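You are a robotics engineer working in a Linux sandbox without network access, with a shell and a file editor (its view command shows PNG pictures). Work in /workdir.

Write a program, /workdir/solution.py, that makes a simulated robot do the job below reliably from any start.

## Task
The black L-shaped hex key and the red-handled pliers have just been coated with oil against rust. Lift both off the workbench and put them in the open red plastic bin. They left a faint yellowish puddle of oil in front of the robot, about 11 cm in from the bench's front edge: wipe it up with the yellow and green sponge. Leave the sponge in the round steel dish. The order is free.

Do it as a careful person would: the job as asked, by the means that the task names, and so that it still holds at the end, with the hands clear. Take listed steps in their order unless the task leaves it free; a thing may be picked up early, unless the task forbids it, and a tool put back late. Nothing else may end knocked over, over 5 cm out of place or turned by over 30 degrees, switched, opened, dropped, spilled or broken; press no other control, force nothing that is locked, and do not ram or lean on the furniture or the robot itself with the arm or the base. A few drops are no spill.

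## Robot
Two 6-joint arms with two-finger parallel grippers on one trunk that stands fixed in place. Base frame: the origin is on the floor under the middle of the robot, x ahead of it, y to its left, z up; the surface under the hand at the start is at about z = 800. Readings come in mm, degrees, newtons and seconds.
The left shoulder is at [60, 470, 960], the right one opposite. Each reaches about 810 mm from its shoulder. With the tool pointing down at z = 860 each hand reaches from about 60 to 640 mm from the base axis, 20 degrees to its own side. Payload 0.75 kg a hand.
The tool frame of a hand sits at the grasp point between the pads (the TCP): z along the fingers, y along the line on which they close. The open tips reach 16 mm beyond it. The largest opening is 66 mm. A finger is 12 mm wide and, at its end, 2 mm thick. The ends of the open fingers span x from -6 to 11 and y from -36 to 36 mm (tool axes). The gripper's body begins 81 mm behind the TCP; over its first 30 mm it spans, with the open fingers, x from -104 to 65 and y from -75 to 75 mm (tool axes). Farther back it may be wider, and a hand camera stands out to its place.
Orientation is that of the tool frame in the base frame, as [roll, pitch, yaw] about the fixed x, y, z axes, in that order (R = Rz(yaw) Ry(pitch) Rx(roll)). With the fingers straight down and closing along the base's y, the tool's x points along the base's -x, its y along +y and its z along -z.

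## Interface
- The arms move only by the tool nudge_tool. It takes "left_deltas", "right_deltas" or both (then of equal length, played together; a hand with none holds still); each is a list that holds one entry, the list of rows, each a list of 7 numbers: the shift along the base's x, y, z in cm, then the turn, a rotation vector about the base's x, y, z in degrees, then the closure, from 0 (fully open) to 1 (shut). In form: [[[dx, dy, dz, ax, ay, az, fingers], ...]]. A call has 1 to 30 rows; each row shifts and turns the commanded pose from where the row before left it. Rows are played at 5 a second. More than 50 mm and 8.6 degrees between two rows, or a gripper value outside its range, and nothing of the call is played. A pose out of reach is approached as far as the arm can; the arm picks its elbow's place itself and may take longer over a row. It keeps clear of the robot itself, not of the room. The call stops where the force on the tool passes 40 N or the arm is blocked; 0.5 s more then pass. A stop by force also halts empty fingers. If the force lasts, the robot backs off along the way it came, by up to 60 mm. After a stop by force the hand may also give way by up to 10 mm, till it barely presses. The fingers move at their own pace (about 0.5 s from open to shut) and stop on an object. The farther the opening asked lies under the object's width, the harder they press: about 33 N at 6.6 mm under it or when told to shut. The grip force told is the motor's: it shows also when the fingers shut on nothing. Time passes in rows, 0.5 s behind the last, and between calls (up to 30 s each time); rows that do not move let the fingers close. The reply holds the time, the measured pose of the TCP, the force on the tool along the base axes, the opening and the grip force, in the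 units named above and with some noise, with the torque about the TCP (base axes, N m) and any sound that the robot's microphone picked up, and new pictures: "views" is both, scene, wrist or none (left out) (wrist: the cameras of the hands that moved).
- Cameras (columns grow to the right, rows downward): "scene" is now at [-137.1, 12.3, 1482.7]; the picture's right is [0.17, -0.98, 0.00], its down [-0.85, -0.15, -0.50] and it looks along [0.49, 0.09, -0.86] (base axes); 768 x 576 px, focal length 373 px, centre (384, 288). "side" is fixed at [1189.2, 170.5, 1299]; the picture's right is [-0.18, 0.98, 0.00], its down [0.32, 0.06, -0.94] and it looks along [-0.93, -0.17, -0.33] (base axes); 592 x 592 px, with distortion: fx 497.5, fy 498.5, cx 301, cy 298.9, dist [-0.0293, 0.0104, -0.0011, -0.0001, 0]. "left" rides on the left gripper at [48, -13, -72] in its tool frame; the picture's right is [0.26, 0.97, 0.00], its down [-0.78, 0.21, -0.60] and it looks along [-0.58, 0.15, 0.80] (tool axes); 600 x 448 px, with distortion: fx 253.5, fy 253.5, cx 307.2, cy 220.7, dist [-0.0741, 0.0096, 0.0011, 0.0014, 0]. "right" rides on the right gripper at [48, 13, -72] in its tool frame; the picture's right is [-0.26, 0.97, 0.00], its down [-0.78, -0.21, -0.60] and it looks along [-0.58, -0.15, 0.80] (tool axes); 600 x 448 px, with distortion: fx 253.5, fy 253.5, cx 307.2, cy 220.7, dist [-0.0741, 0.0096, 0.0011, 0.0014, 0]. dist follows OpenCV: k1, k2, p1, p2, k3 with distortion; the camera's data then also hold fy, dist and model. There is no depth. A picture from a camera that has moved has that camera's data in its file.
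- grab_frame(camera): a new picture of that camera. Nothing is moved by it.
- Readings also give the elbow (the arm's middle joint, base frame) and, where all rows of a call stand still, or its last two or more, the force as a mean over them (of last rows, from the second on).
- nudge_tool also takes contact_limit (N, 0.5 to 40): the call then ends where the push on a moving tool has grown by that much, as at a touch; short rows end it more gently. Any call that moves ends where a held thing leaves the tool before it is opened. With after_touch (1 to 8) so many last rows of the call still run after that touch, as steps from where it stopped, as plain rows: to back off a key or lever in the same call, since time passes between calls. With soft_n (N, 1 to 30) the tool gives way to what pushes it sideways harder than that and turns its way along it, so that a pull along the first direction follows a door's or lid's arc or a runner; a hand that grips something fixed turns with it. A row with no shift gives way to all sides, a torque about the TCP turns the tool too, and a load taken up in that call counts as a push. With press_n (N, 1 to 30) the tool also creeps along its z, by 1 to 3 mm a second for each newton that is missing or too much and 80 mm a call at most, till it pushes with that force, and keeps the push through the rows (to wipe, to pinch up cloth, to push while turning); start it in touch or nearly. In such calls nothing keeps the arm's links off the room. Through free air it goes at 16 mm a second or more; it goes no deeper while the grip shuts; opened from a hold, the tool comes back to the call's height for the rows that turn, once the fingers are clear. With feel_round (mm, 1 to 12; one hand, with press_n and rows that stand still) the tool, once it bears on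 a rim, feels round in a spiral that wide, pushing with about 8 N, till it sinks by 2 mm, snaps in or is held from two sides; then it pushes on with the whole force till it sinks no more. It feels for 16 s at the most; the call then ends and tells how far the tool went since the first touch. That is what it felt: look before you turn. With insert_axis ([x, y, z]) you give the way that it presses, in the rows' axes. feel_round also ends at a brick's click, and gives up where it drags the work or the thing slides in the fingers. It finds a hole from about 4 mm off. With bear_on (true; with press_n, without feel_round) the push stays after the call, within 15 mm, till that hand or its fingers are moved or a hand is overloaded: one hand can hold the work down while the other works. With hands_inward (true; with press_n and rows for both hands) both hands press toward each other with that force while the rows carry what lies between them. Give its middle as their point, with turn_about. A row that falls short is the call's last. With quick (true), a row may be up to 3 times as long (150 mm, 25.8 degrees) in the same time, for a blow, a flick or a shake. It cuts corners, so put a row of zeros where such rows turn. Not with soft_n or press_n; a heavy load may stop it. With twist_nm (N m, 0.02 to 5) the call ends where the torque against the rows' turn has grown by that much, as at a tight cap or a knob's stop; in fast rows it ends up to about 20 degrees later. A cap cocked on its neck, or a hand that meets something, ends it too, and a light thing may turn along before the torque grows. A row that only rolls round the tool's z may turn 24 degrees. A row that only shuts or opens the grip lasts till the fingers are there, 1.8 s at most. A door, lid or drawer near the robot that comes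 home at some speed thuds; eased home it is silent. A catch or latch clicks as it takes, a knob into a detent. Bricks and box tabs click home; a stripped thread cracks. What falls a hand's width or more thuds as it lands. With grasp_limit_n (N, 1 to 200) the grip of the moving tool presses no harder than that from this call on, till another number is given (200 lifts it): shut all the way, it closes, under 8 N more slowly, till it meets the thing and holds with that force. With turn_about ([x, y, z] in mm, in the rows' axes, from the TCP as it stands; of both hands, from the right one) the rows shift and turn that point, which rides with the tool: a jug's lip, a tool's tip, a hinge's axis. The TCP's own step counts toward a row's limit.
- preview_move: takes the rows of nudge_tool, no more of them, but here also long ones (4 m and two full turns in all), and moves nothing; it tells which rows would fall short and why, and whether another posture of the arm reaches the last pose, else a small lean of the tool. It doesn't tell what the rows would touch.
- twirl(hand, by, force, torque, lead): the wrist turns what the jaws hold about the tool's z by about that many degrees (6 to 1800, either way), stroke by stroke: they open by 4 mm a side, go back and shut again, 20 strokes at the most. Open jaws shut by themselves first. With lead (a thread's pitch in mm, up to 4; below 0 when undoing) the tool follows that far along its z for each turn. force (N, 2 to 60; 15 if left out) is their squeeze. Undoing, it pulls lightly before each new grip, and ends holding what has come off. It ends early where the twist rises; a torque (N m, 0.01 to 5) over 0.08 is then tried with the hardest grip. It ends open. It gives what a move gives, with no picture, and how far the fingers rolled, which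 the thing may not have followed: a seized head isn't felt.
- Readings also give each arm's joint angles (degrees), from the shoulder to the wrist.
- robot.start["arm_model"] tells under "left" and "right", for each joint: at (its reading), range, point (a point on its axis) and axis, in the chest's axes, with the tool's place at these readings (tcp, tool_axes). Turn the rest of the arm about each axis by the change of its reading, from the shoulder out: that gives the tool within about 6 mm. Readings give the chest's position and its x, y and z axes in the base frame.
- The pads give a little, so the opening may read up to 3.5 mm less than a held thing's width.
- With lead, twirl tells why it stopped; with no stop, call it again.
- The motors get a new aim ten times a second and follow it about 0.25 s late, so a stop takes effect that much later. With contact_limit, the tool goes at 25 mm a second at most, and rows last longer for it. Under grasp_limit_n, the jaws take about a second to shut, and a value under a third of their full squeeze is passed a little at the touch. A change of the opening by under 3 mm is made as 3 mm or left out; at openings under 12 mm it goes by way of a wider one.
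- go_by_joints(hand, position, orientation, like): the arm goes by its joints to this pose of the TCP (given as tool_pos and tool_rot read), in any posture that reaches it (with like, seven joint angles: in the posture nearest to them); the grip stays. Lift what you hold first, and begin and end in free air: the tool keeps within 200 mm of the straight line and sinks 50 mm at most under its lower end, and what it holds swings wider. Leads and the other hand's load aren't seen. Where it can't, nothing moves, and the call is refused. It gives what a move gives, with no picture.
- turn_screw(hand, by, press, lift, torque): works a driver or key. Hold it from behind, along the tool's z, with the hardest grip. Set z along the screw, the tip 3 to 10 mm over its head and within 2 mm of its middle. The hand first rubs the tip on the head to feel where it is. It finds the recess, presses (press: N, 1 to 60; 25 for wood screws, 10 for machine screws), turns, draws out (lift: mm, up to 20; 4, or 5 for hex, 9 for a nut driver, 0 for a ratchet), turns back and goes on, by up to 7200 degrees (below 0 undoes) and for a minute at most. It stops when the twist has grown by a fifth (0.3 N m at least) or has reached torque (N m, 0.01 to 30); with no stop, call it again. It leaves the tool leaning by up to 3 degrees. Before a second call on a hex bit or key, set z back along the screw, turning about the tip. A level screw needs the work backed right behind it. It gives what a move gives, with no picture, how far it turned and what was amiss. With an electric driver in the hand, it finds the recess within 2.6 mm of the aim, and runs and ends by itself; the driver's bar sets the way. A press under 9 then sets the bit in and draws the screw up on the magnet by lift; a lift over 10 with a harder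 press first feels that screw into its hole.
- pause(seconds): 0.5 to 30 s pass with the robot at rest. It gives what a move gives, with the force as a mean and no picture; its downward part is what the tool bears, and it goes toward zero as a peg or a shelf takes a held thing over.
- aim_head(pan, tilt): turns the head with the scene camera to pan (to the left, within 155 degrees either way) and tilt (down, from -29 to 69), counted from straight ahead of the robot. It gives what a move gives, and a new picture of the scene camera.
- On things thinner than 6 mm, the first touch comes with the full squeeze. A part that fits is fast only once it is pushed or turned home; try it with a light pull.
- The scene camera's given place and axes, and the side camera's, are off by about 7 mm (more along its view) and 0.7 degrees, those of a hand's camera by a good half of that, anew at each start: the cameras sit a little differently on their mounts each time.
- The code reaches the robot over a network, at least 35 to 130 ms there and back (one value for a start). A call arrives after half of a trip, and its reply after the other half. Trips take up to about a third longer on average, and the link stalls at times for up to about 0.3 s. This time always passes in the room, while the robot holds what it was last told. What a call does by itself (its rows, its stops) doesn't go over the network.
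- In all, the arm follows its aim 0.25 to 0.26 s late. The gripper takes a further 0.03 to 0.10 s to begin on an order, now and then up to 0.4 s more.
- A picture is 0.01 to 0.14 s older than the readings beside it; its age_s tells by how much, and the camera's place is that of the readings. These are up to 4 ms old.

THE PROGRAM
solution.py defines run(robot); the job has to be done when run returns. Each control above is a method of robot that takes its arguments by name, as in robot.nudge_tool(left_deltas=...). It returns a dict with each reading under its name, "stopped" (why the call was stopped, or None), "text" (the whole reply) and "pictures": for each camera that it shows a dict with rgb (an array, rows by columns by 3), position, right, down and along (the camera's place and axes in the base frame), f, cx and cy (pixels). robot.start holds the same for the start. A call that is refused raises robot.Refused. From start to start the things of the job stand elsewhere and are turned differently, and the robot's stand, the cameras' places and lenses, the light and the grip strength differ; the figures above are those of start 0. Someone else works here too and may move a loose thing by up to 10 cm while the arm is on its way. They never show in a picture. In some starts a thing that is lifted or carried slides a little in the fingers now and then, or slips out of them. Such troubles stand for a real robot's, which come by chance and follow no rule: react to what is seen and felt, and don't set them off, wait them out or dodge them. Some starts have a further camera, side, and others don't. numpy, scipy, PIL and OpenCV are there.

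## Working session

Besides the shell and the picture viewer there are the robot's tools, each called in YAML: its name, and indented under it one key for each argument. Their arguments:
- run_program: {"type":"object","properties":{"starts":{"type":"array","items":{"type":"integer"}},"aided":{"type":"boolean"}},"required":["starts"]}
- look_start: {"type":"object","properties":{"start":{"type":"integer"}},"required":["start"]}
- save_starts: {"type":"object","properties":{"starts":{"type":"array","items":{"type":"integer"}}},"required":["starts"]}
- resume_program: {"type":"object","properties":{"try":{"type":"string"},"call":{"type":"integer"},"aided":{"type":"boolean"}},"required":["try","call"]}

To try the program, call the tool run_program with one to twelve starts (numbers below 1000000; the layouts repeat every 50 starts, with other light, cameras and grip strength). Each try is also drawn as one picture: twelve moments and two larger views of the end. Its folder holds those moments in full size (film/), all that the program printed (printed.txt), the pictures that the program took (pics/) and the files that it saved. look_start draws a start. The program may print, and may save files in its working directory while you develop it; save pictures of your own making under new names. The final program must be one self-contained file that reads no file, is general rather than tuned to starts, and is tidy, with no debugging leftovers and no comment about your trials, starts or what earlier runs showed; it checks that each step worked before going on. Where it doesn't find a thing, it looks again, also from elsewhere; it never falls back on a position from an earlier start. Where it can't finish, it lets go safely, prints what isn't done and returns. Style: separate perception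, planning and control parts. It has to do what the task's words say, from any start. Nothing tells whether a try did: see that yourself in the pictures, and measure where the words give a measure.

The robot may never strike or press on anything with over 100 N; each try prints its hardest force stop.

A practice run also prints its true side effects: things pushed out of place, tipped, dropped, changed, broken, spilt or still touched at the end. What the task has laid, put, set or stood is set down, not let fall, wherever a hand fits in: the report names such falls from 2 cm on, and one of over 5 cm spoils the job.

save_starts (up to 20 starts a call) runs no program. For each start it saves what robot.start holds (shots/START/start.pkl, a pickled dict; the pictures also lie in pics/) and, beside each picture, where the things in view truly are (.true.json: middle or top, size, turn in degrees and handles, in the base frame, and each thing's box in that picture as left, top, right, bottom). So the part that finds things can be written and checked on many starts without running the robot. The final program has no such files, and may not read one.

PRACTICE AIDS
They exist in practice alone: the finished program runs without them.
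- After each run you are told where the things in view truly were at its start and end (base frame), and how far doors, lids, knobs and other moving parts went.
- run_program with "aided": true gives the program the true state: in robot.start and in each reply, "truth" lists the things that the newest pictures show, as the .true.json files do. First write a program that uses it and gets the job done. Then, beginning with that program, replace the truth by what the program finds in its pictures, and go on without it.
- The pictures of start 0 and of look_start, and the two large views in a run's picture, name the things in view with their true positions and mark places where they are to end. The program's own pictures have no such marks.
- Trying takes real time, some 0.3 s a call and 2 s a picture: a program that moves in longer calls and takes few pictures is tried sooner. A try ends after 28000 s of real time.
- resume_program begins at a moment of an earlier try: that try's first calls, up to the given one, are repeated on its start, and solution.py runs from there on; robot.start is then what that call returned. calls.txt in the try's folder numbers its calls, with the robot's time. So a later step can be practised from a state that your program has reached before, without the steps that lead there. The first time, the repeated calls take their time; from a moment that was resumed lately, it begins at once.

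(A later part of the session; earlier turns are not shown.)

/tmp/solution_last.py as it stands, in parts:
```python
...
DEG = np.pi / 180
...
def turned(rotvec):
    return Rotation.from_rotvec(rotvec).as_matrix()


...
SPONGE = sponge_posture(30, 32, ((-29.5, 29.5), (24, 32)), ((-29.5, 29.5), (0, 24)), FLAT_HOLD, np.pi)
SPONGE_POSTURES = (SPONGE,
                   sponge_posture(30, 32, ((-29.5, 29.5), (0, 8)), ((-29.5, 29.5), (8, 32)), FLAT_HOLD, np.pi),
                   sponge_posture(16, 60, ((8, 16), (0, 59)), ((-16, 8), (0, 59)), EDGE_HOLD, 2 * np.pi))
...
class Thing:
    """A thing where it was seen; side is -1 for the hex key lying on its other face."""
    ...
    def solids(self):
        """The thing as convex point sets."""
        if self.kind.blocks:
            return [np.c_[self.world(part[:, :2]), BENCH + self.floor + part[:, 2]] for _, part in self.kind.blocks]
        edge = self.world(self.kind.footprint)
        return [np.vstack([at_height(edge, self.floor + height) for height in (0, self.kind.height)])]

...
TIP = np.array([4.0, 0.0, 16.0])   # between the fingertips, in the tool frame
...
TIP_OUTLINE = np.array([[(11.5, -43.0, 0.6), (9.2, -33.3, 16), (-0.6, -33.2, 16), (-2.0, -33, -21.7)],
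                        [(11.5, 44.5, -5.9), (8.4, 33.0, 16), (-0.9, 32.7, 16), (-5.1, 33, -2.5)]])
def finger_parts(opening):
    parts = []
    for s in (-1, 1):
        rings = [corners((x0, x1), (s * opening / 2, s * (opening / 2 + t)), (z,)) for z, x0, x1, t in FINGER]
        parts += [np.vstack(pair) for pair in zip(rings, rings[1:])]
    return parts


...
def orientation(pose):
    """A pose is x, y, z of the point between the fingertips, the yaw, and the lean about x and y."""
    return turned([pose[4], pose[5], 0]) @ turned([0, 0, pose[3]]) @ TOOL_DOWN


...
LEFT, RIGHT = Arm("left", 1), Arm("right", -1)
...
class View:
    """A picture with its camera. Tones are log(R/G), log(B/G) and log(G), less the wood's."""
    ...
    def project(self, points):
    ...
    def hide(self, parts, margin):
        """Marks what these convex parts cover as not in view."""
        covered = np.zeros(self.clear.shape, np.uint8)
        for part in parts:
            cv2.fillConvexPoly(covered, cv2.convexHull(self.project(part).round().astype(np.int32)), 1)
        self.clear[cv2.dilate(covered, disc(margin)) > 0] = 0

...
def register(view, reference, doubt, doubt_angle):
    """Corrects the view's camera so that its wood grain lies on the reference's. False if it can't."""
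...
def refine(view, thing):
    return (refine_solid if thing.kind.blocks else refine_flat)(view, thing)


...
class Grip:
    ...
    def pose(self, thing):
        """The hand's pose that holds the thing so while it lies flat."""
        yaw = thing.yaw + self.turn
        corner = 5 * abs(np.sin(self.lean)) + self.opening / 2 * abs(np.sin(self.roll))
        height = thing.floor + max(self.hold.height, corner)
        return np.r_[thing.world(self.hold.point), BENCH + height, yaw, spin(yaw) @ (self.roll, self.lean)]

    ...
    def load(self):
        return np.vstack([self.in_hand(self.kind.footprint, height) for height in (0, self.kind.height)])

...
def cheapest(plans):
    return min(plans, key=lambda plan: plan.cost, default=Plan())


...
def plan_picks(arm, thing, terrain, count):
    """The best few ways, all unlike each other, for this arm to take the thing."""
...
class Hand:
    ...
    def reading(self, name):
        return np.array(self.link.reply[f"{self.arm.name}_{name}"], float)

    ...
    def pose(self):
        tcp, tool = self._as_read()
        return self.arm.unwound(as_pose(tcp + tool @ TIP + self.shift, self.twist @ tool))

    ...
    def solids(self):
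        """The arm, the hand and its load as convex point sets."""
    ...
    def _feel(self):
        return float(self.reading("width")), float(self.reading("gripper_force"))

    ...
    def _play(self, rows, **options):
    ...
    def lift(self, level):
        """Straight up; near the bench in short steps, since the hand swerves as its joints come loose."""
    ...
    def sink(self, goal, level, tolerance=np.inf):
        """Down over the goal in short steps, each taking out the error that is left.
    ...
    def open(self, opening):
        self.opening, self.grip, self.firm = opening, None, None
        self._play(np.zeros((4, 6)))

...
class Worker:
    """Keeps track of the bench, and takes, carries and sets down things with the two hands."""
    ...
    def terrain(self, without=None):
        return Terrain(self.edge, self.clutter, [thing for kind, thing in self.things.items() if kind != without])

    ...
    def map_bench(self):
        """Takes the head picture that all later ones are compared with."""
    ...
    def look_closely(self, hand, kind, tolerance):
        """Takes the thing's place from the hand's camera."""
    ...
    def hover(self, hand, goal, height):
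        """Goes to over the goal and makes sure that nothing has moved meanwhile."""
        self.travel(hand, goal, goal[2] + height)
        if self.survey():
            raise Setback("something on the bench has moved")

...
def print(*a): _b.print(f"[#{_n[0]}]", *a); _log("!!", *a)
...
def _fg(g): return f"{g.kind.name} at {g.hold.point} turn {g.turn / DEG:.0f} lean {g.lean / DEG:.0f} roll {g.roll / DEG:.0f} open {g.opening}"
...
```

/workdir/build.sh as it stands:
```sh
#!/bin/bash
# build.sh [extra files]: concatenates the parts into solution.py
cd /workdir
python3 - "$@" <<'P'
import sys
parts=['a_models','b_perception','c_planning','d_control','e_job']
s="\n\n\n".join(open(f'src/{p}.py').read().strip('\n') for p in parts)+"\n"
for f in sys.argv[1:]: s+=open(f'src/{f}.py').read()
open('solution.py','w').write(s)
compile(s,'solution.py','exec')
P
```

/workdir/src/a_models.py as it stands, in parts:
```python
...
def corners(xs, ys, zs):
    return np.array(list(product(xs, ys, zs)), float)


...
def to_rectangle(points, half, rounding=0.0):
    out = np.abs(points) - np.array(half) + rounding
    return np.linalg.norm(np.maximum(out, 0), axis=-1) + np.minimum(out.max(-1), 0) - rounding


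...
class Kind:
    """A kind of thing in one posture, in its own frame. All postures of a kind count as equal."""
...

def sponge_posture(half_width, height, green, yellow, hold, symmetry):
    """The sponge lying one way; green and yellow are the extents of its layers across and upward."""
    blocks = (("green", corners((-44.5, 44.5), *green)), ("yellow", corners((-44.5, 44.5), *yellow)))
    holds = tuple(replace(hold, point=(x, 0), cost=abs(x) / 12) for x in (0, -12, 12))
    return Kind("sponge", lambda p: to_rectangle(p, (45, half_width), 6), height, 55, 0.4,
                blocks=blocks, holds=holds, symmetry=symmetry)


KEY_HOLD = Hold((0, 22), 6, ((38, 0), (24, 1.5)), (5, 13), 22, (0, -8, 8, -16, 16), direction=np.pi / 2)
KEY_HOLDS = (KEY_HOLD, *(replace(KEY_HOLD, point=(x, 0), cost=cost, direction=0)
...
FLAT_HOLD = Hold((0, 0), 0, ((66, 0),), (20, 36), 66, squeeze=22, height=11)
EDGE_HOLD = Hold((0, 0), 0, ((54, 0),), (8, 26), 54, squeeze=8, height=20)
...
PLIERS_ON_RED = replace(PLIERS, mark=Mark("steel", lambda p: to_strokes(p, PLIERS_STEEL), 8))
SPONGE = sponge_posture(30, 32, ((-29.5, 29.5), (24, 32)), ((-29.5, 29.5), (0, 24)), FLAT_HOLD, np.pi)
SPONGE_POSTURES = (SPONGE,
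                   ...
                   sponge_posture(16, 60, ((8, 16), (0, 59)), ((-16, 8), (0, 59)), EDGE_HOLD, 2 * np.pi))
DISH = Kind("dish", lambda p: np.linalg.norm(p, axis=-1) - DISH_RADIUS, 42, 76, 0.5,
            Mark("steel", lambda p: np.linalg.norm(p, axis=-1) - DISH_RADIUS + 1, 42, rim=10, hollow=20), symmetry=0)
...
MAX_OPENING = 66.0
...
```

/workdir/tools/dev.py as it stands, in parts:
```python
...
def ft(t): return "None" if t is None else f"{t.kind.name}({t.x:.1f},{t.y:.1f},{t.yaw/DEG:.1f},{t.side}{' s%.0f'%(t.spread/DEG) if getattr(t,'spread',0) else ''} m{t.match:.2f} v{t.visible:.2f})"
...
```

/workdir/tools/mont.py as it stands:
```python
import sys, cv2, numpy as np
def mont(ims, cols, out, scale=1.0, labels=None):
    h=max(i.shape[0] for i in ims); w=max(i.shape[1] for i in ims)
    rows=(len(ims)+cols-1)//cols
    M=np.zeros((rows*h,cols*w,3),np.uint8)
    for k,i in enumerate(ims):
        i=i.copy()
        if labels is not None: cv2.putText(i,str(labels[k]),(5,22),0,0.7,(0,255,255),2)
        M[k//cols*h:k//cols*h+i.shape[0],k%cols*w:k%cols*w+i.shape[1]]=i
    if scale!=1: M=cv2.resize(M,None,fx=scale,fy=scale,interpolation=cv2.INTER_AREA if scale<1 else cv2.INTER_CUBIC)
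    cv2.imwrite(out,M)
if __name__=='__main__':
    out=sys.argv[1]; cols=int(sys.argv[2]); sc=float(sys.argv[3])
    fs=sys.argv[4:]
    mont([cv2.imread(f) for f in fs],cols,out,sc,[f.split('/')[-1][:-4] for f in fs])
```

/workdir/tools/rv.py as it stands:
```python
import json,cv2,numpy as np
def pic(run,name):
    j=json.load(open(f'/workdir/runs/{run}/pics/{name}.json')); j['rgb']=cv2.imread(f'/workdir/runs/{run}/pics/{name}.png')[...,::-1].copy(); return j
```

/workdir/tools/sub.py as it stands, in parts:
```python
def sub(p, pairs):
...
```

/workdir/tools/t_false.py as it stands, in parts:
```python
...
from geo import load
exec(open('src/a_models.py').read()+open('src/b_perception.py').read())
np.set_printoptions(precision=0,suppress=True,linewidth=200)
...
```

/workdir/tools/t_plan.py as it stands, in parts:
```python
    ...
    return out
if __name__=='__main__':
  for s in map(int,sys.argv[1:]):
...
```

run_program:
  starts: [2]
  aided: true

```text
start 2: the program ran to its end; ended at 221 s after 187 calls; force stops 0; side effects: sponge was laid on the spill, not wiped over it; picture: runs/012_start2/film.png
truly, at the start (base frame, mm): hex key middle [522.0, 24.0, 805.0], turned -90.0 degrees; parts bin middle [342.0, 278.0, 862.0], turned -19.0 degrees; pliers middle [424.0, -84.0, 808.0], turned 86.0 degrees; sponge middle [362.0, -264.0, 816.0]; steel parts dish middle [551.0, -304.0, 821.0], turned 179.0 degrees; new pump inlet nut middle [611.0, -107.0, 937.0], turned to -0.0 degrees (shut 0.0, open 360.0)
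truly, at the end (base frame, mm): hex key middle [522.0, 24.0, 805.0], turned -90.0 degrees; parts bin middle [342.0, 278.0, 862.0], turned -19.0 degrees; pliers middle [424.0, -83.0, 808.0], turned 89.0 degrees; sponge middle [356.0, -194.0, 833.0]; steel parts dish middle [551.0, -304.0, 821.0], turned 179.0 degrees; new pump inlet nut middle [611.0, -107.0, 937.0], turned to -0.0 degrees (shut 0.0, open 360.0); socket middle [619.0, 22.0, 813.0], turned -55.0 degrees; new pump middle [700.0, -100.0, 876.0], turned 110.0 degrees; socket middle [615.0, 58.0, 813.0], turned -75.0 degrees; socket middle [619.0, 94.0, 813.0], turned -95.0 degrees; right washer wheel middle [635.0, 437.0, 953.0], turned to 0.0 degrees (shut 0.0, open 360.0); socket middle [615.0, 130.0, 813.0], turned -115.0 degrees; measuring jug middle [675.0, -510.0, 872.0], turned 60.0 degrees
truly, parts that move: new pump inlet nut turns from 0 (shut) to 360 (open) degrees: -0 at the start, -0 to -0 on the way, -0 at the end; right washer wheel turns from 0 (shut) to 360 (open) degrees: 0 at the start, 0 to 0 on the way, 0 at the end; new pump soap barb slides from 0 (shut) to 0 (open) mm: 0 at the start, 0 to 0 on the way, 0 at the end
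off0: | z829 y-0.6 F6.0 | z822 y-0.4 F6.9 | z816 y0.2 F6.4 | z807 y-0.2 F3.7 | w66 g0.1 up16 at[362.0, -264.0, 816.0] | w51 g5.0 up16 at[361.0, -263.0, 816.0]
off-1: | z829 y-1.1 F5.8 | z822 y-1.8 F6.4 | z814 y-1.7 F6.8 | z809 y-1.5 F5.6 | w66 g0.0 up16 at[362.0, -264.0, 816.0] | w53 g4.7 up16 at[362.0, -264.0, 816.0]
off1: | z829 y1.0 F6.1 | z823 y1.1 F9.1 | z815 y1.2 F8.8 | z809 y0.5 F9.3 | w66 g0.5 up25 at[364.0, -267.0, 822.0] | w47 g4.8 up28 at[362.0, -266.0, 823.0]
off-2: | z829 y-1.8 F6.0 | z823 y-2.3 F6.2 | z815 y-3.1 F6.7 | z808 y-1.8 F6.7 | w66 g0.4 up25 at[364.0, -252.0, 824.0] | w49 g4.7 up25 at[364.0, -252.0, 824.0]
off2: | z828 y1.7 F4.4 | z823 y1.1 F6.3 | z815 y1.0 F4.9 | z808 y2.3 F6.0 | w66 g0.1 up23 at[365.0, -233.0, 824.0] | w49 g4.2 up23 at[363.0, -232.0, 823.0]
off-3: | z829 y-2.8 F3.5 | z824 y-2.3 F6.7 | z815 y-3.5 F3.9 | z808 y-3.3 F6.5 | w66 g0.1 up21 at[368.0, -222.0, 824.0] | w51 g4.3 up22 at[366.0, -222.0, 821.0]
off3: | z830 y3.7 F2.6 | z823 y3.1 F5.9 | z815 y3.8 F5.9 | z808 y2.9 F6.0 | w66 g0.1 up22 at[362.0, -203.0, 822.0] | w51 g3.9 up23 at[360.0, -203.0, 821.0]
off-4: | z829 y-3.8 F6.6 | z823 y-3.5 F7.0 | z815 y-3.4 F6.6 | z808 y-3.2 F7.6 | w66 g0.0 up35 at[357.0, -194.0, 835.0] | w28 g4.4 up34 at[361.0, -195.0, 833.0]
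```

```bash
cd /workdir && python3 tools/mont.py view/h1.png 4 0.62 runs/012_start2/{a0,a1,a2,a3,b0,b1,b2,b3}.png
```

```text
(no output)
```

View /workdir/view/h1.png

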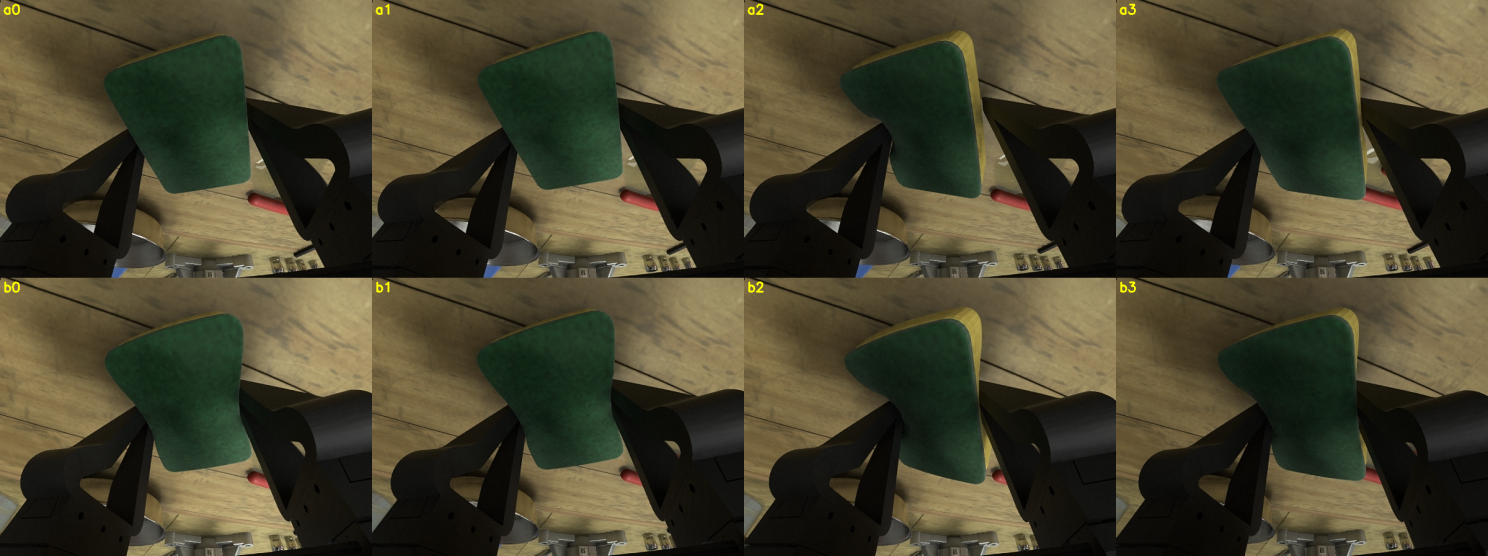

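```bash
cd /workdir && cat tools/dev.py; ls runs/012_start2/pics | grep right.png | head -8 | tr '\n' ' '; grep "look right\|track" runs/012_start2/log.txt | sed -n 5,12p; cat runs/012_start2/pics/$(ls runs/012_start2/pics | grep right.json | sed -n 3p)
```

```text
"""helpers for offline work on saved runs"""
import sys, json, glob, cv2, numpy as np
sys.path.insert(0,'/workdir/tools')
from mont import mont
_src="\n\n".join(open(f'/workdir/src/{p}.py').read() for p in ['a_models','b_perception','c_planning','d_control','e_job'])
exec(compile(_src,'sol','exec'),globals())
from rv import pic
np.set_printoptions(precision=2,suppress=True,linewidth=200)
def ft(t): return "None" if t is None else f"{t.kind.name}({t.x:.1f},{t.y:.1f},{t.yaw/DEG:.1f},{t.side}{' s%.0f'%(t.spread/DEG) if getattr(t,'spread',0) else ''} m{t.match:.2f} v{t.visible:.2f})"
def hand_view(run,name,ref):
    p=pic(run,name); v=View(p,ref.wood_tone)
    dark=(cv2.morphologyEx((v.rgb.max(2)<70).astype(np.uint8),cv2.MORPH_OPEN,disc(14)))
    v.clear[cv2.dilate(dark,disc(6))>0]=0
    ok=register(v,ref,12,4*DEG)
    return v,ok
def top(v,xy,half,height,step=0.5):
    g=Grid(xy,half,step); return g,v.from_above(v.rgb,g,height)[...,::-1].copy()
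def draw(im,g,pts,col=(0,255,255)):
    for i,j in g.index(pts): cv2.circle(im,(int(round(j)),int(round(i))),1,col,-1)
000_right.png 009_right.png 016_right.png 023_right.png 026_right.png 036_right.png 042_right.png 049_right.png   track hex key(481.9,45.8,0.4,-1 m0.82 v1.00) -> hex key(481.9,45.8,0.4,-1 m0.83 v1.00)
  look right ok=True shift [13.3 10.9 -0.4] twist [ 4.6  1.8 -1.4] pose [ 385.3 -250.9  909.9] [34.9  4.7  2.1] offs [array([ 6.9,  1.8, -8. ])]
  track sponge0(377.3,-257.4,36.7,1 m0.83 v1.00) -> sponge0(376.4,-257.6,36.8,1 m0.91 v1.00)
  look right ok=True shift [13.3  9.7 -0.5] twist [ 4.   2.  -2.2] pose [ 375.7 -258.1  848.2] [36.3 -0.4  0.2] offs [array([ 6.6,  1.9, -8. ])]
  track sponge0(376.4,-257.6,36.8,1 m0.91 v1.00) -> sponge0(375.8,-257.2,36.6,1 m0.91 v1.00)
  look right ok=True shift [12.4 10.  -1.1] twist [ 4.4  2.1 -1.6] pose [ 374.  -257.6  895.8] [36.9 -0.   0.1] offs [array([ 7. ,  2. , -8.2])]
  track sponge0(375.8,-257.2,36.6,1 m0.91 v1.00) -> sponge0(375.9,-257.1,36.5,1 m0.91 v1.00)
  look right ok=True shift [13.   9.9 -0.8] twist [ 4.1  2.  -2.2] pose [ 376.7 -256.7  851.4] [35.6 -0.4  0.1] offs [array([ 6.9,  2.1, -7.8])]
{"position": [317.5, -279.0, 936.1], "right": [-0.3997, 0.9128, -0.0843], "down": [0.7156, 0.3682, 0.5936], "along": [0.5728, 0.1769, -0.8003], "f": 253.5, "cx": 307.2, "cy": 220.7, "fy": 253.5, "dist": [-0.0741, 0.0096, 0.0011, 0.0014, 0], "model": "radial", "age_s": 0.042}
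```

```bash
cd /workdir && cat > tools/t_bias.py <<'P'
from dev import *
import pickle
run='012_start2'
st=pickle.load(open('/workdir/shots/2/start.pkl','rb'))
v0=View(st['pictures']['right']); tool0=Rotation.from_euler('xyz',st['right_tool_rot'],degrees=True).as_matrix()
M=tool0.T@v0.axes; lever=tool0.T@(v0.position-np.array(st['right_tool_pos'])); print(M,lever)
ref=View(pic(run,'006_scene'))
ims=[]
for name in ('016_right','023_right','026_right'):
    v=View(pic(run,name),ref.wood_tone)
    tool=v.axes@M.T; tcp=v.position-tool@lever
    off=np.array([6.85,1.9,-8.0])
    v.position=v.position+tool@off; tip=tcp+tool@TIP; axes=v.axes; lv=v.position-tip
    width=51 if name[:3]=='026' else 66
    v.hide([(p-TIP)@tool.T+tip for p in finger_parts(width)],6)
    shift=np.array([13.3,9.7,-0.5]); twist=turned(np.array([4,2,-2.2])*DEG)
    v.position,v.axes=tip+shift+twist@lv,twist@axes
    ok=register(v,ref,10,4*DEG); twist=v.axes@axes.T; shift=v.position-twist@lv-tip
    T=twist@tool; P=tip+shift
    t=refine(v,Thing(SPONGE,376,-257,36.6*DEG))
    print(name,ok,shift,Rotation.from_matrix(twist).as_rotvec(degrees=True),P,ft(t),'lateral',(np.r_[t.xy,P[2]]-P)@T[:,1])
    Z=3; im=cv2.resize(np.clip((v.rgb[...,::-1]/255.)**0.6*255,0,255).astype(np.uint8),None,fx=Z,fy=Z,interpolation=cv2.INTER_CUBIC)
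    f=lambda p:((v.project(p)+0.5)*Z-0.5).round().astype(np.int32)
    for o in TIP_OUTLINE*[1,-1,1]:
        o=o.copy(); o[:,1]-=np.sign(o[:,1])*(66-width)/2
        cv2.polylines(im,[f((o-TIP)@T.T+P)],False,(0,255,255),1)
    for s in t.solids(): cv2.polylines(im,[cv2.convexHull(f(s))],True,(255,0,255),1)
    ims.append(im[30*Z:330*Z,150*Z:450*Z])
mont(ims,3,'/workdir/view/h1.png',0.7)
P
cd tools && python3 t_bias.py
```

```text
[[-0.26 -0.77 -0.58]
 [ 0.97 -0.21 -0.15]
 [-0.   -0.6   0.8 ]] [ 47.45  11.96 -71.76]
016_right True [13.48  9.69 -0.56] [ 4.01  2.01 -2.23] [ 375.24 -258.52  848.03] sponge(375.8,-257.1,36.6,1 m0.91 v1.00) lateral 0.8181536073823831
023_right True [14.57  8.43 -0.36] [ 3.73  1.86 -2.6 ] [ 375.6  -259.66  805.82] sponge(376.1,-257.6,37.0,1 m0.93 v0.95) lateral 1.3572227324821584
026_right True [14.64  7.98 -0.34] [ 3.83  1.98 -2.51] [ 375.37 -259.67  805.3 ] sponge(375.5,-258.1,36.3,1 m0.92 v0.86) lateral 1.1949633854913007
```

View /workdir/view/h1.png

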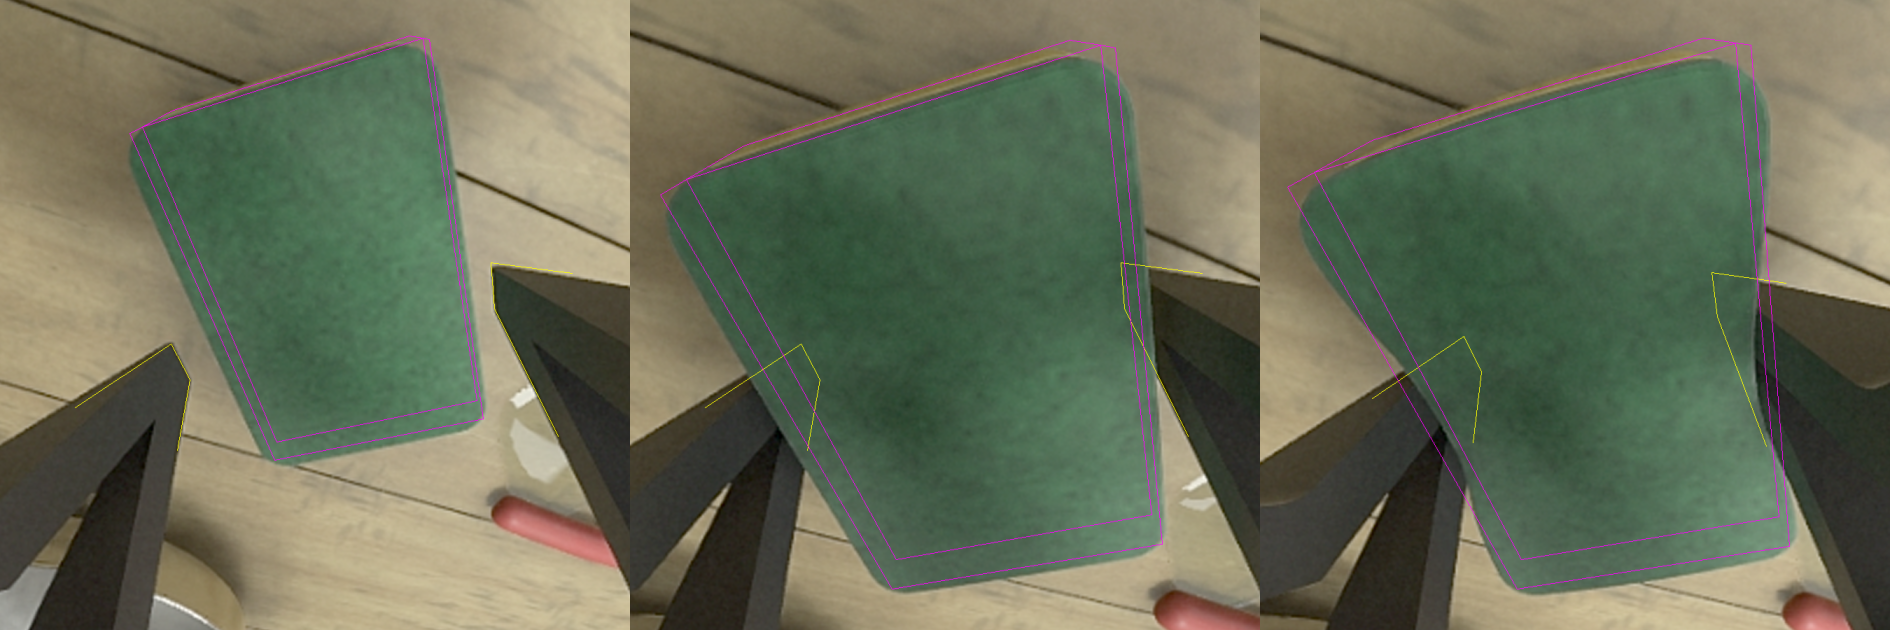

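```bash
cd /workdir && cat > src/z_grip.py <<'P'


def run(robot):
    w = Worker(robot); w.map_bench()
    plan = cheapest(p for p in plan_picks(RIGHT, w.things[SPONGE], w.terrain(SPONGE), 18) if p.grip.lean == 0)
    h = w.hands[RIGHT]; w.hover(h, plan.pose, 100)
    def state():
        r = w.link.reply
        s = [t for t in r.get("truth", []) if t["name"] == "sponge"]
        return (f" up{s[0]['top_z'] - s[0]['centre'][2]:.0f} z{s[0]['centre'][2]:.0f}" if s else "")
    grip = replace(plan.grip, hold=replace(plan.grip.hold, height=9))
    for k, off in enumerate((-1, -2, -3, -3.7, -4.4, -5.2, 0, 0.7, 1.4, 2.1)):
        h.lift(870); thing = w.look_closely(h, SPONGE, np.inf)
        if thing.kind is SPONGE_POSTURES[2]: break
        h.sink(grip.pose(thing), 850); thing = w.look_closely(h, SPONGE, np.inf)
        mid = grip.pose(thing); y = orientation(mid)[:, 1]
        goal = mid + np.r_[y * off, 0, 0, 0]
        line = [f"off{off}:"]
        h.sink(goal, 838, 1.0)
        lat = lambda: f"z{h.pose[2]:.0f} y{(h.pose - mid)[:3] @ y:.1f}"
        line.append(lat())
        thing = w.look_closely(h, SPONGE, np.inf); line.append(f"seen y{(h.pose - grip.pose(thing))[:3] @ y:.1f}"); mid = grip.pose(thing)
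        for z in (832, 826):
            h.sink(mid + np.r_[y * off, 0, 0, 0], z); line.append(lat())
        thing = w.look_closely(h, SPONGE, np.inf); line.append(f"seen y{(h.pose - grip.pose(thing))[:3] @ y:.1f} m{thing.match:.2f}" + state())
        _b.print(" | ".join(line))
P
./build.sh z_dev z_grip
```

```text
(no output)
```

run_program:
  starts: [2,12]
  aided: true

```text
start 2: the program ran to its end; ended at 175 s after 157 calls; force stops 0; side effects: sponge is still touched; sponge was laid on the spill, not wiped over it; picture: runs/013_start2/film.png
truly, at the start (base frame, mm): hex key middle [522.0, 24.0, 805.0], turned -90.0 degrees; parts bin middle [342.0, 278.0, 862.0], turned -19.0 degrees; pliers middle [424.0, -84.0, 808.0], turned 86.0 degrees; sponge middle [362.0, -264.0, 816.0]; steel parts dish middle [551.0, -304.0, 821.0], turned 179.0 degrees; new pump inlet nut middle [611.0, -107.0, 937.0], turned to -0.0 degrees (shut 0.0, open 360.0)
truly, at the end (base frame, mm): hex key middle [522.0, 24.0, 805.0], turned -90.0 degrees; parts bin middle [342.0, 278.0, 862.0], turned -19.0 degrees; pliers middle [424.0, -84.0, 808.0], turned 86.0 degrees; sponge middle [346.0, -275.0, 816.0]; steel parts dish middle [551.0, -304.0, 821.0], turned 179.0 degrees; new pump inlet nut middle [611.0, -107.0, 937.0], turned to -0.0 degrees (shut 0.0, open 360.0); new pump middle [700.0, -100.0, 876.0], turned 110.0 degrees; right washer wheel middle [635.0, 437.0, 953.0], turned to 0.0 degrees (shut 0.0, open 360.0); socket middle [619.0, 22.0, 813.0], turned -55.0 degrees; measuring jug middle [675.0, -510.0, 872.0], turned 60.0 degrees; socket middle [615.0, 58.0, 813.0], turned -75.0 degrees
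truly, parts that move: new pump inlet nut turns from 0 (shut) to 360 (open) degrees: -0 at the start, -0 to -0 on the way, -0 at the end; right washer wheel turns from 0 (shut) to 360 (open) degrees: 0 at the start, 0 to 0 on the way, 0 at the end; new pump soap barb slides from 0 (shut) to 0 (open) mm: 0 at the start, 0 to 0 on the way, 0 at the end
off-1: | z837 y-0.5 | seen y-0.7 | z831 y-1.1 | z826 y-1.1 | seen y-1.5 m0.92 up16 z816
off-2: | z837 y-1.4 | seen y-1.5 | z832 y-1.3 | z825 y-1.6 | seen y-1.8 m0.92 up16 z816
off-3: | z838 y-2.7 | seen y-2.5 | z832 y-3.4 | z826 y-3.1 | seen y-2.9 m0.92 up17 z816
off-3.7: | z836 y-3.6 | seen y-3.2 | z832 y-3.8 | z827 y-3.8 | seen y-3.0 m0.92 up16 z816
off-4.4: | z836 y-5.1 | seen y-4.0 | z832 y-4.7 | z825 y-4.9 | seen y-5.0 m0.93 up17 z816
off-5.2: | z837 y-5.1 | seen y-4.6 | z831 y-5.0 | z827 y-5.2 | seen y-4.6 m0.93 up16 z816
off0: | z838 y0.6 | seen y0.2 | z832 y-0.2 | z825 y-0.1 | seen y-0.0 m0.93 up17 z816
off0.7: | z837 y-0.0 | seen y-0.2 | z831 y0.4 | z826 y0.6 | seen y-0.3 m0.93 up17 z816
off1.4: | z836 y1.5 | seen y1.2 | z832 y2.1 | z826 y1.0 | seen y0.6 m0.93 up17 z817
off2.1: | z837 y1.3 | seen y0.5 | z832 y1.4 | z826 y1.7 | seen y1.1 m0.94 up16 z816

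start 12: the program ran to its end; ended at 179 s after 166 calls; force stops 0; side effects: sponge is still touched; sponge was laid on the spill, not wiped over it; picture: runs/013_start12/film.png
truly, at the start (base frame, mm): hex key middle [509.0, 100.0, 805.0], turned 64.0 degrees; parts bin middle [300.0, 151.0, 862.0], turned 6.0 degrees; pliers middle [406.0, -78.0, 808.0], turned -173.0 degrees; sponge middle [345.0, -206.0, 816.0]; steel parts dish middle [490.0, -250.0, 821.0], turned -90.0 degrees; new pump inlet nut middle [611.0, -107.0, 937.0], turned to -0.0 degrees (shut 0.0, open 360.0)
truly, at the end (base frame, mm): hex key middle [509.0, 100.0, 805.0], turned 64.0 degrees; parts bin middle [300.0, 151.0, 862.0], turned 6.0 degrees; pliers middle [406.0, -78.0, 808.0], turned -173.0 degrees; sponge middle [356.0, -237.0, 819.0]; steel parts dish middle [490.0, -250.0, 821.0], turned -90.0 degrees; new pump inlet nut middle [611.0, -107.0, 937.0], turned to -0.0 degrees (shut 0.0, open 360.0); new pump soap barb middle [703.0, -184.0, 880.0], slid to 0.0 (shut 0.0, open 0.0); new pump middle [700.0, -100.0, 876.0], turned 110.0 degrees; socket middle [619.0, 22.0, 813.0], turned -55.0 degrees; socket middle [615.0, 58.0, 813.0], turned -75.0 degrees; right washer wheel middle [635.0, 437.0, 953.0], turned to 0.0 degrees (shut 0.0, open 360.0); socket middle [619.0, 94.0, 813.0], turned -95.0 degrees; measuring jug middle [675.0, -510.0, 872.0], turned 60.0 degrees; socket middle [615.0, 130.0, 813.0], turned -115.0 degrees
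truly, parts that move: new pump inlet nut turns from 0 (shut) to 360 (open) degrees: -0 at the start, -0 to -0 on the way, -0 at the end; right washer wheel turns from 0 (shut) to 360 (open) degrees: 0 at the start, 0 to 0 on the way, 0 at the end; new pump soap barb slides from 0 (shut) to 0 (open) mm: 0 at the start, 0 to 0 on the way, 0 at the end
off-1: | z837 y-1.0 | seen y-1.5 | z830 y-1.7 | z826 y0.2 | seen y-0.5 m0.88 up16 z816
off-2: | z836 y-3.0 | seen y-1.3 | z833 y-2.8 | z825 y-2.2 | seen y-1.3 m0.85 up16 z816
off-3: | z837 y-3.1 | seen y-2.8 | z832 y-2.5 | z826 y-2.7 | seen y-2.3 m0.85 up17 z817
off-3.7: | z837 y-4.0 | seen y-3.8 | z832 y-3.9 | z826 y-4.2 | seen y-2.8 m0.86 up17 z817
off-4.4: | z837 y-4.3 | seen y-4.0 | z832 y-4.2 | z827 y-4.4 | seen y-3.6 m0.85 up17 z816
off-5.2: | z837 y-5.1 | seen y-5.0 | z832 y-6.0 | z826 y-4.6 | seen y-4.5 m0.86 up18 z817
off0: | z838 y-0.3 | seen y-0.0 | z831 y0.6 | z825 y-0.3 | seen y0.8 m0.87 up18 z817
off0.7: | z836 y0.9 | seen y1.3 | z832 y0.7 | z826 y0.6 | seen y0.5 m0.86 up17 z817
off1.4: | z838 y1.9 | seen y1.9 | z832 y0.8 | z825 y0.2 | seen y1.1 m0.87 up17 z817
off2.1: | z836 y2.8 | seen y3.2 | z830 y1.8 | z826 y0.8 | seen y4.8 m0.87 up22 z819
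```

```bash
cd /workdir && cat > tools/t_bias.py <<'P'
from dev import *
import pickle
def views(run,start,names,off,shift,twist,refname):
    st=pickle.load(open(f'/workdir/shots/{start}/start.pkl','rb'))
    v0=View(st['pictures']['right']); tool0=Rotation.from_euler('xyz',st['right_tool_rot'],degrees=True).as_matrix()
    M=tool0.T@v0.axes; lever=tool0.T@(v0.position-np.array(st['right_tool_pos']))
    ref=View(pic(run,refname)); twist0=turned(np.array(twist)*DEG); shift0=np.array(shift)
    for name,width in names:
        v=View(pic(run,name),ref.wood_tone)
        tool=v.axes@M.T; tcp=v.position-tool@lever
        v.position=v.position+tool@off; tip=tcp+tool@TIP; axes=v.axes; lv=v.position-tip
        v.hide([(p-TIP)@tool.T+tip for p in finger_parts(width)],6)
        v.position,v.axes=tip+shift0+twist0@lv,twist0@axes
        ok=register(v,ref,10,4*DEG); twist=v.axes@axes.T; shift=v.position-twist@lv-tip
        yield name,v,twist@tool,tip+shift
def rounded(a,b,r,zs):
    ang=np.radians([0,30,60,90])
    return np.array([(s*(a-r+r*np.cos(q)),t*(b-r+r*np.sin(q)),z) for s in(-1,1) for t in(-1,1) for q in ang for z in zs])
def kind(a,b,r,top=32,bev=0):
    g=np.vstack([rounded(a,b,r,(24,top-bev)),rounded(a-bev,b-bev,r,(top,))])
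    return replace(SPONGE,blocks=(("green",g),("yellow",rounded(a,b,r,(0,24)))))
if __name__=='__main__':
  V=list(views('012_start2',2,[('009_right',66),('016_right',66),('023_right',66),('026_right',51)],np.array([6.85,1.9,-8.0]),[13.3,9.7,-0.5],[4,2,-2.2],'006_scene'))
  for args in [(44.5,29.5,0.01),(45,30,7),(45.5,30.5,7),(46,31,7),(45.5,30.5,9),(46,31,9),(46.5,31.5,9),(45,30,7,33),(45,30,9,33)]:
    out=[]
    for name,v,T,P in V:
        for d in (-1,1):
            t=refine(v,Thing(kind(*args),376-0.6*d,-257+0.8*d,36.6*DEG)); out.append(f"{(np.r_[t.xy,P[2]]-P)@T[:,1]:.1f}")
        out.append(f"m{t.match:.3f} |")
    print(args,*out)
P
cd tools && python3 t_bias.py
```

```text
(44.5, 29.5, 0.01) -0.7 0.1 m0.915 | 0.6 0.5 m0.908 | 1.0 1.3 m0.932 | 1.0 1.2 m0.919 |
(45, 30, 7) -0.8 -0.1 m0.934 | 0.6 0.4 m0.933 | 1.3 1.4 m0.954 | 1.3 1.0 m0.949 |
(45.5, 30.5, 7) -0.6 -0.6 m0.956 | 0.3 0.2 m0.950 | 0.9 0.8 m0.962 | 0.8 0.7 m0.938 |
(46, 31, 7) -0.5 -0.6 m0.968 | -0.1 0.0 m0.960 | 0.7 0.6 m0.960 | 0.7 1.1 m0.916 |
(45.5, 30.5, 9) -0.6 -0.5 m0.951 | 0.2 0.2 m0.946 | 1.0 1.0 m0.956 | 0.8 1.0 m0.947 |
(46, 31, 9) -0.6 -0.5 m0.966 | 0.0 -0.0 m0.959 | 1.0 0.6 m0.959 | 1.0 1.0 m0.930 |
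(46.5, 31.5, 9) -0.8 -0.7 m0.962 | -0.2 0.0 m0.945 | 0.4 0.5 m0.939 | 1.1 1.1 m0.909 |
(45, 30, 7, 33) -0.1 -1.0 m0.943 | 0.7 0.6 m0.943 | 1.3 1.0 m0.959 | 1.2 1.2 m0.944 |
(45, 30, 9, 33) -0.2 -0.1 m0.939 | 0.2 0.6 m0.939 | 1.0 1.3 m0.952 | 1.0 1.3 m0.948 |
```

```bash
cd /workdir && python3 - <<'P'
import sys; sys.path.insert(0,'tools')
from sub import sub
sub('src/a_models.py',[
(('def sponge_posture(','KEY_HOLD = '),'''def slab(half_length, across, upward, rounding):
    """A block with rounded upright edges, from its extents."""
    middles = corners((rounding - half_length, half_length - rounding), np.add(across, (rounding, -rounding)), upward)
    arc = rounding * np.array([(np.cos(a), np.sin(a), 0) for a in np.arange(12) * 30 * DEG])
    points = (middles[:, None] + arc).reshape(-1, 3)
    return points[ConvexHull(points).vertices]


def sponge_posture(half_width, height, green, yellow, hold, symmetry):
    """The sponge lying one way; green and yellow are the extents of its layers across and upward."""
    rounding = half_width / 4.5
    blocks = (("green", slab(45.7, *green, rounding)), ("yellow", slab(45.7, *yellow, rounding)))
    holds = tuple(replace(hold, point=(x, 0), cost=abs(x) / 12) for x in (0, -12, 12))
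    return Kind("sponge", lambda p: to_rectangle(p, (45, half_width), 6), height, 55, 0.4,
                blocks=blocks, holds=holds, symmetry=symmetry)


'''),
(('SPONGE = sponge_posture','DISH = Kind'),'''SPONGE = sponge_posture(30, 32, ((-31, 31), (24, 32)), ((-31, 31), (0, 24)), FLAT_HOLD, np.pi)
SPONGE_POSTURES = (SPONGE,
                   sponge_posture(30, 32, ((-31, 31), (0, 8)), ((-31, 31), (8, 32)), FLAT_HOLD, np.pi),
                   sponge_posture(16, 60, ((8, 16), (0, 60)), ((-16, 8), (0, 60)), EDGE_HOLD, 2 * np.pi))
'''),
])
P
cat tools/sub.py; sed -n '/^def slab/,/^DISH = /p' src/a_models.py
cat > src/z_grip.py <<'P'


def run(robot):
    w = Worker(robot); w.map_bench()
    plan = cheapest(p for p in plan_picks(RIGHT, w.things[SPONGE], w.terrain(SPONGE), 18))
    h = w.hands[RIGHT]; w.hover(h, plan.pose, 100)
    def state():
        r = w.link.reply
        s = [t for t in r.get("truth", []) if t["name"] == "sponge"]
        return (f" up{s[0]['top_z'] - s[0]['centre'][2]:.0f}" if s else "")
    grip = replace(plan.grip, hold=replace(plan.grip.hold, height=9))
    _b.print(_fg(grip))
    def seen():
        t = w.look_closely(h, SPONGE, np.inf)
        return f"seen {(h.pose - grip.pose(t))[:3] @ y:.1f}" + state()
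    for k, off in enumerate((-1, -3.5, 1.2)):
        h.lift(870); thing = w.look_closely(h, SPONGE, np.inf)
        if thing.kind is SPONGE_POSTURES[2]: break
        h.sink(grip.pose(thing), 850); thing = w.look_closely(h, SPONGE, np.inf)
        mid = grip.pose(thing); y = orientation(mid)[:, 1]
        goal = mid + np.r_[y * off, 0, 0, 0]
        line = [f"off{off}:"]
        lat = lambda: f"z{h.pose[2]:.0f} y{(h.pose - mid)[:3] @ y:.1f}"
        h.sink(goal, 838, 1.2); h.sink(goal, 825); line.append(lat()); line.append(seen())
        h.open(58); h.open(66); line.append(seen())
        here = h.pose
        h.sink(here, 817); line.append(f"y{(h.pose - here)[:3] @ y:.1f}"); h.sink(here, 809); line.append(f"y{(h.pose - here)[:3] @ y:.1f} F{h.reading('ft_force')[2]:.0f}"); line.append(seen())
        h.opening = 0; h._play(np.zeros((5, 6)), grasp_limit_n=7); line.append("w%.0f g%.1f " % h._feel() + seen())
        h.opening = MAX_OPENING; h._play(np.zeros((4, 6)), grasp_limit_n=200)
        _b.print(" | ".join(line))
P
./build.sh z_dev z_grip
```

```text
def sub(p, pairs):
    s=open(p).read()
    for a,b in pairs:
        if isinstance(a,tuple):
            i=s.index(a[0]); j=s.index(a[1],i) if a[1] else len(s); s=s[:i]+b+s[j:]
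        else:
            assert a in s, (p,a); s=s.replace(a,b)
    open(p,'w').write(s)
def slab(half_length, across, upward, rounding):
    """A block with rounded upright edges, from its extents."""
    middles = corners((rounding - half_length, half_length - rounding), np.add(across, (rounding, -rounding)), upward)
    arc = rounding * np.array([(np.cos(a), np.sin(a), 0) for a in np.arange(12) * 30 * DEG])
    points = (middles[:, None] + arc).reshape(-1, 3)
    return points[ConvexHull(points).vertices]


def sponge_posture(half_width, height, green, yellow, hold, symmetry):
    """The sponge lying one way; green and yellow are the extents of its layers across and upward."""
    rounding = half_width / 4.5
    blocks = (("green", slab(45.7, *green, rounding)), ("yellow", slab(45.7, *yellow, rounding)))
    holds = tuple(replace(hold, point=(x, 0), cost=abs(x) / 12) for x in (0, -12, 12))
    return Kind("sponge", lambda p: to_rectangle(p, (45, half_width), 6), height, 55, 0.4,
                blocks=blocks, holds=holds, symmetry=symmetry)


KEY_HOLD = Hold((0, 22), 6, ((38, 0), (24, 1.5)), (5, 13), 22, (0, -8, 8, -16, 16), direction=np.pi / 2)
KEY_HOLDS = (KEY_HOLD, *(replace(KEY_HOLD, point=(x, 0), cost=cost, direction=0)
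                         for x, cost in ((42, 0), (28, 0.6), (58, 0.6), (75, 2.5))))
PLIERS_HOLDS = (Hold((-14, 0), 0, ((66, 0),), (38, 53), 58, (0, -4, 4), most_spread=8 * DEG),
                Hold((10, 0), 5, ((66, 0), (50, 2)), (20, 48), 54, (0, -4, 4)))
FLAT_HOLD = Hold((0, 0), 0, ((66, 0),), (20, 36), 66, squeeze=22, height=11)
EDGE_HOLD = Hold((0, 0), 0, ((54, 0),), (8, 26), 54, squeeze=8, height=20)

KEY = Kind("hex key", lambda p: to_strokes(p, KEY_ARMS), 9, 112, 0.48,
           Mark("thin dark", lambda p: to_strokes(p, KEY_ARMS), 4.5), holds=KEY_HOLDS, handed=True)
PLIERS = Kind("pliers", lambda p: to_strokes(p, PLIERS_GRIPS + PLIERS_STEEL), 17, 112, 0.3,
              Mark("red", lambda p: to_strokes(p, PLIERS_GRIPS), 8), holds=PLIERS_HOLDS, hinged=True)
PLIERS_ON_RED = replace(PLIERS, mark=Mark("steel", lambda p: to_strokes(p, PLIERS_STEEL), 8))
SPONGE = sponge_posture(30, 32, ((-31, 31), (24, 32)), ((-31, 31), (0, 24)), FLAT_HOLD, np.pi)
SPONGE_POSTURES = (SPONGE,
                   sponge_posture(30, 32, ((-31, 31), (0, 8)), ((-31, 31), (8, 32)), FLAT_HOLD, np.pi),
                   sponge_posture(16, 60, ((8, 16), (0, 60)), ((-16, 8), (0, 60)), EDGE_HOLD, 2 * np.pi))
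DISH = Kind("dish", lambda p: np.linalg.norm(p, axis=-1) - DISH_RADIUS, 42, 76, 0.5,
```

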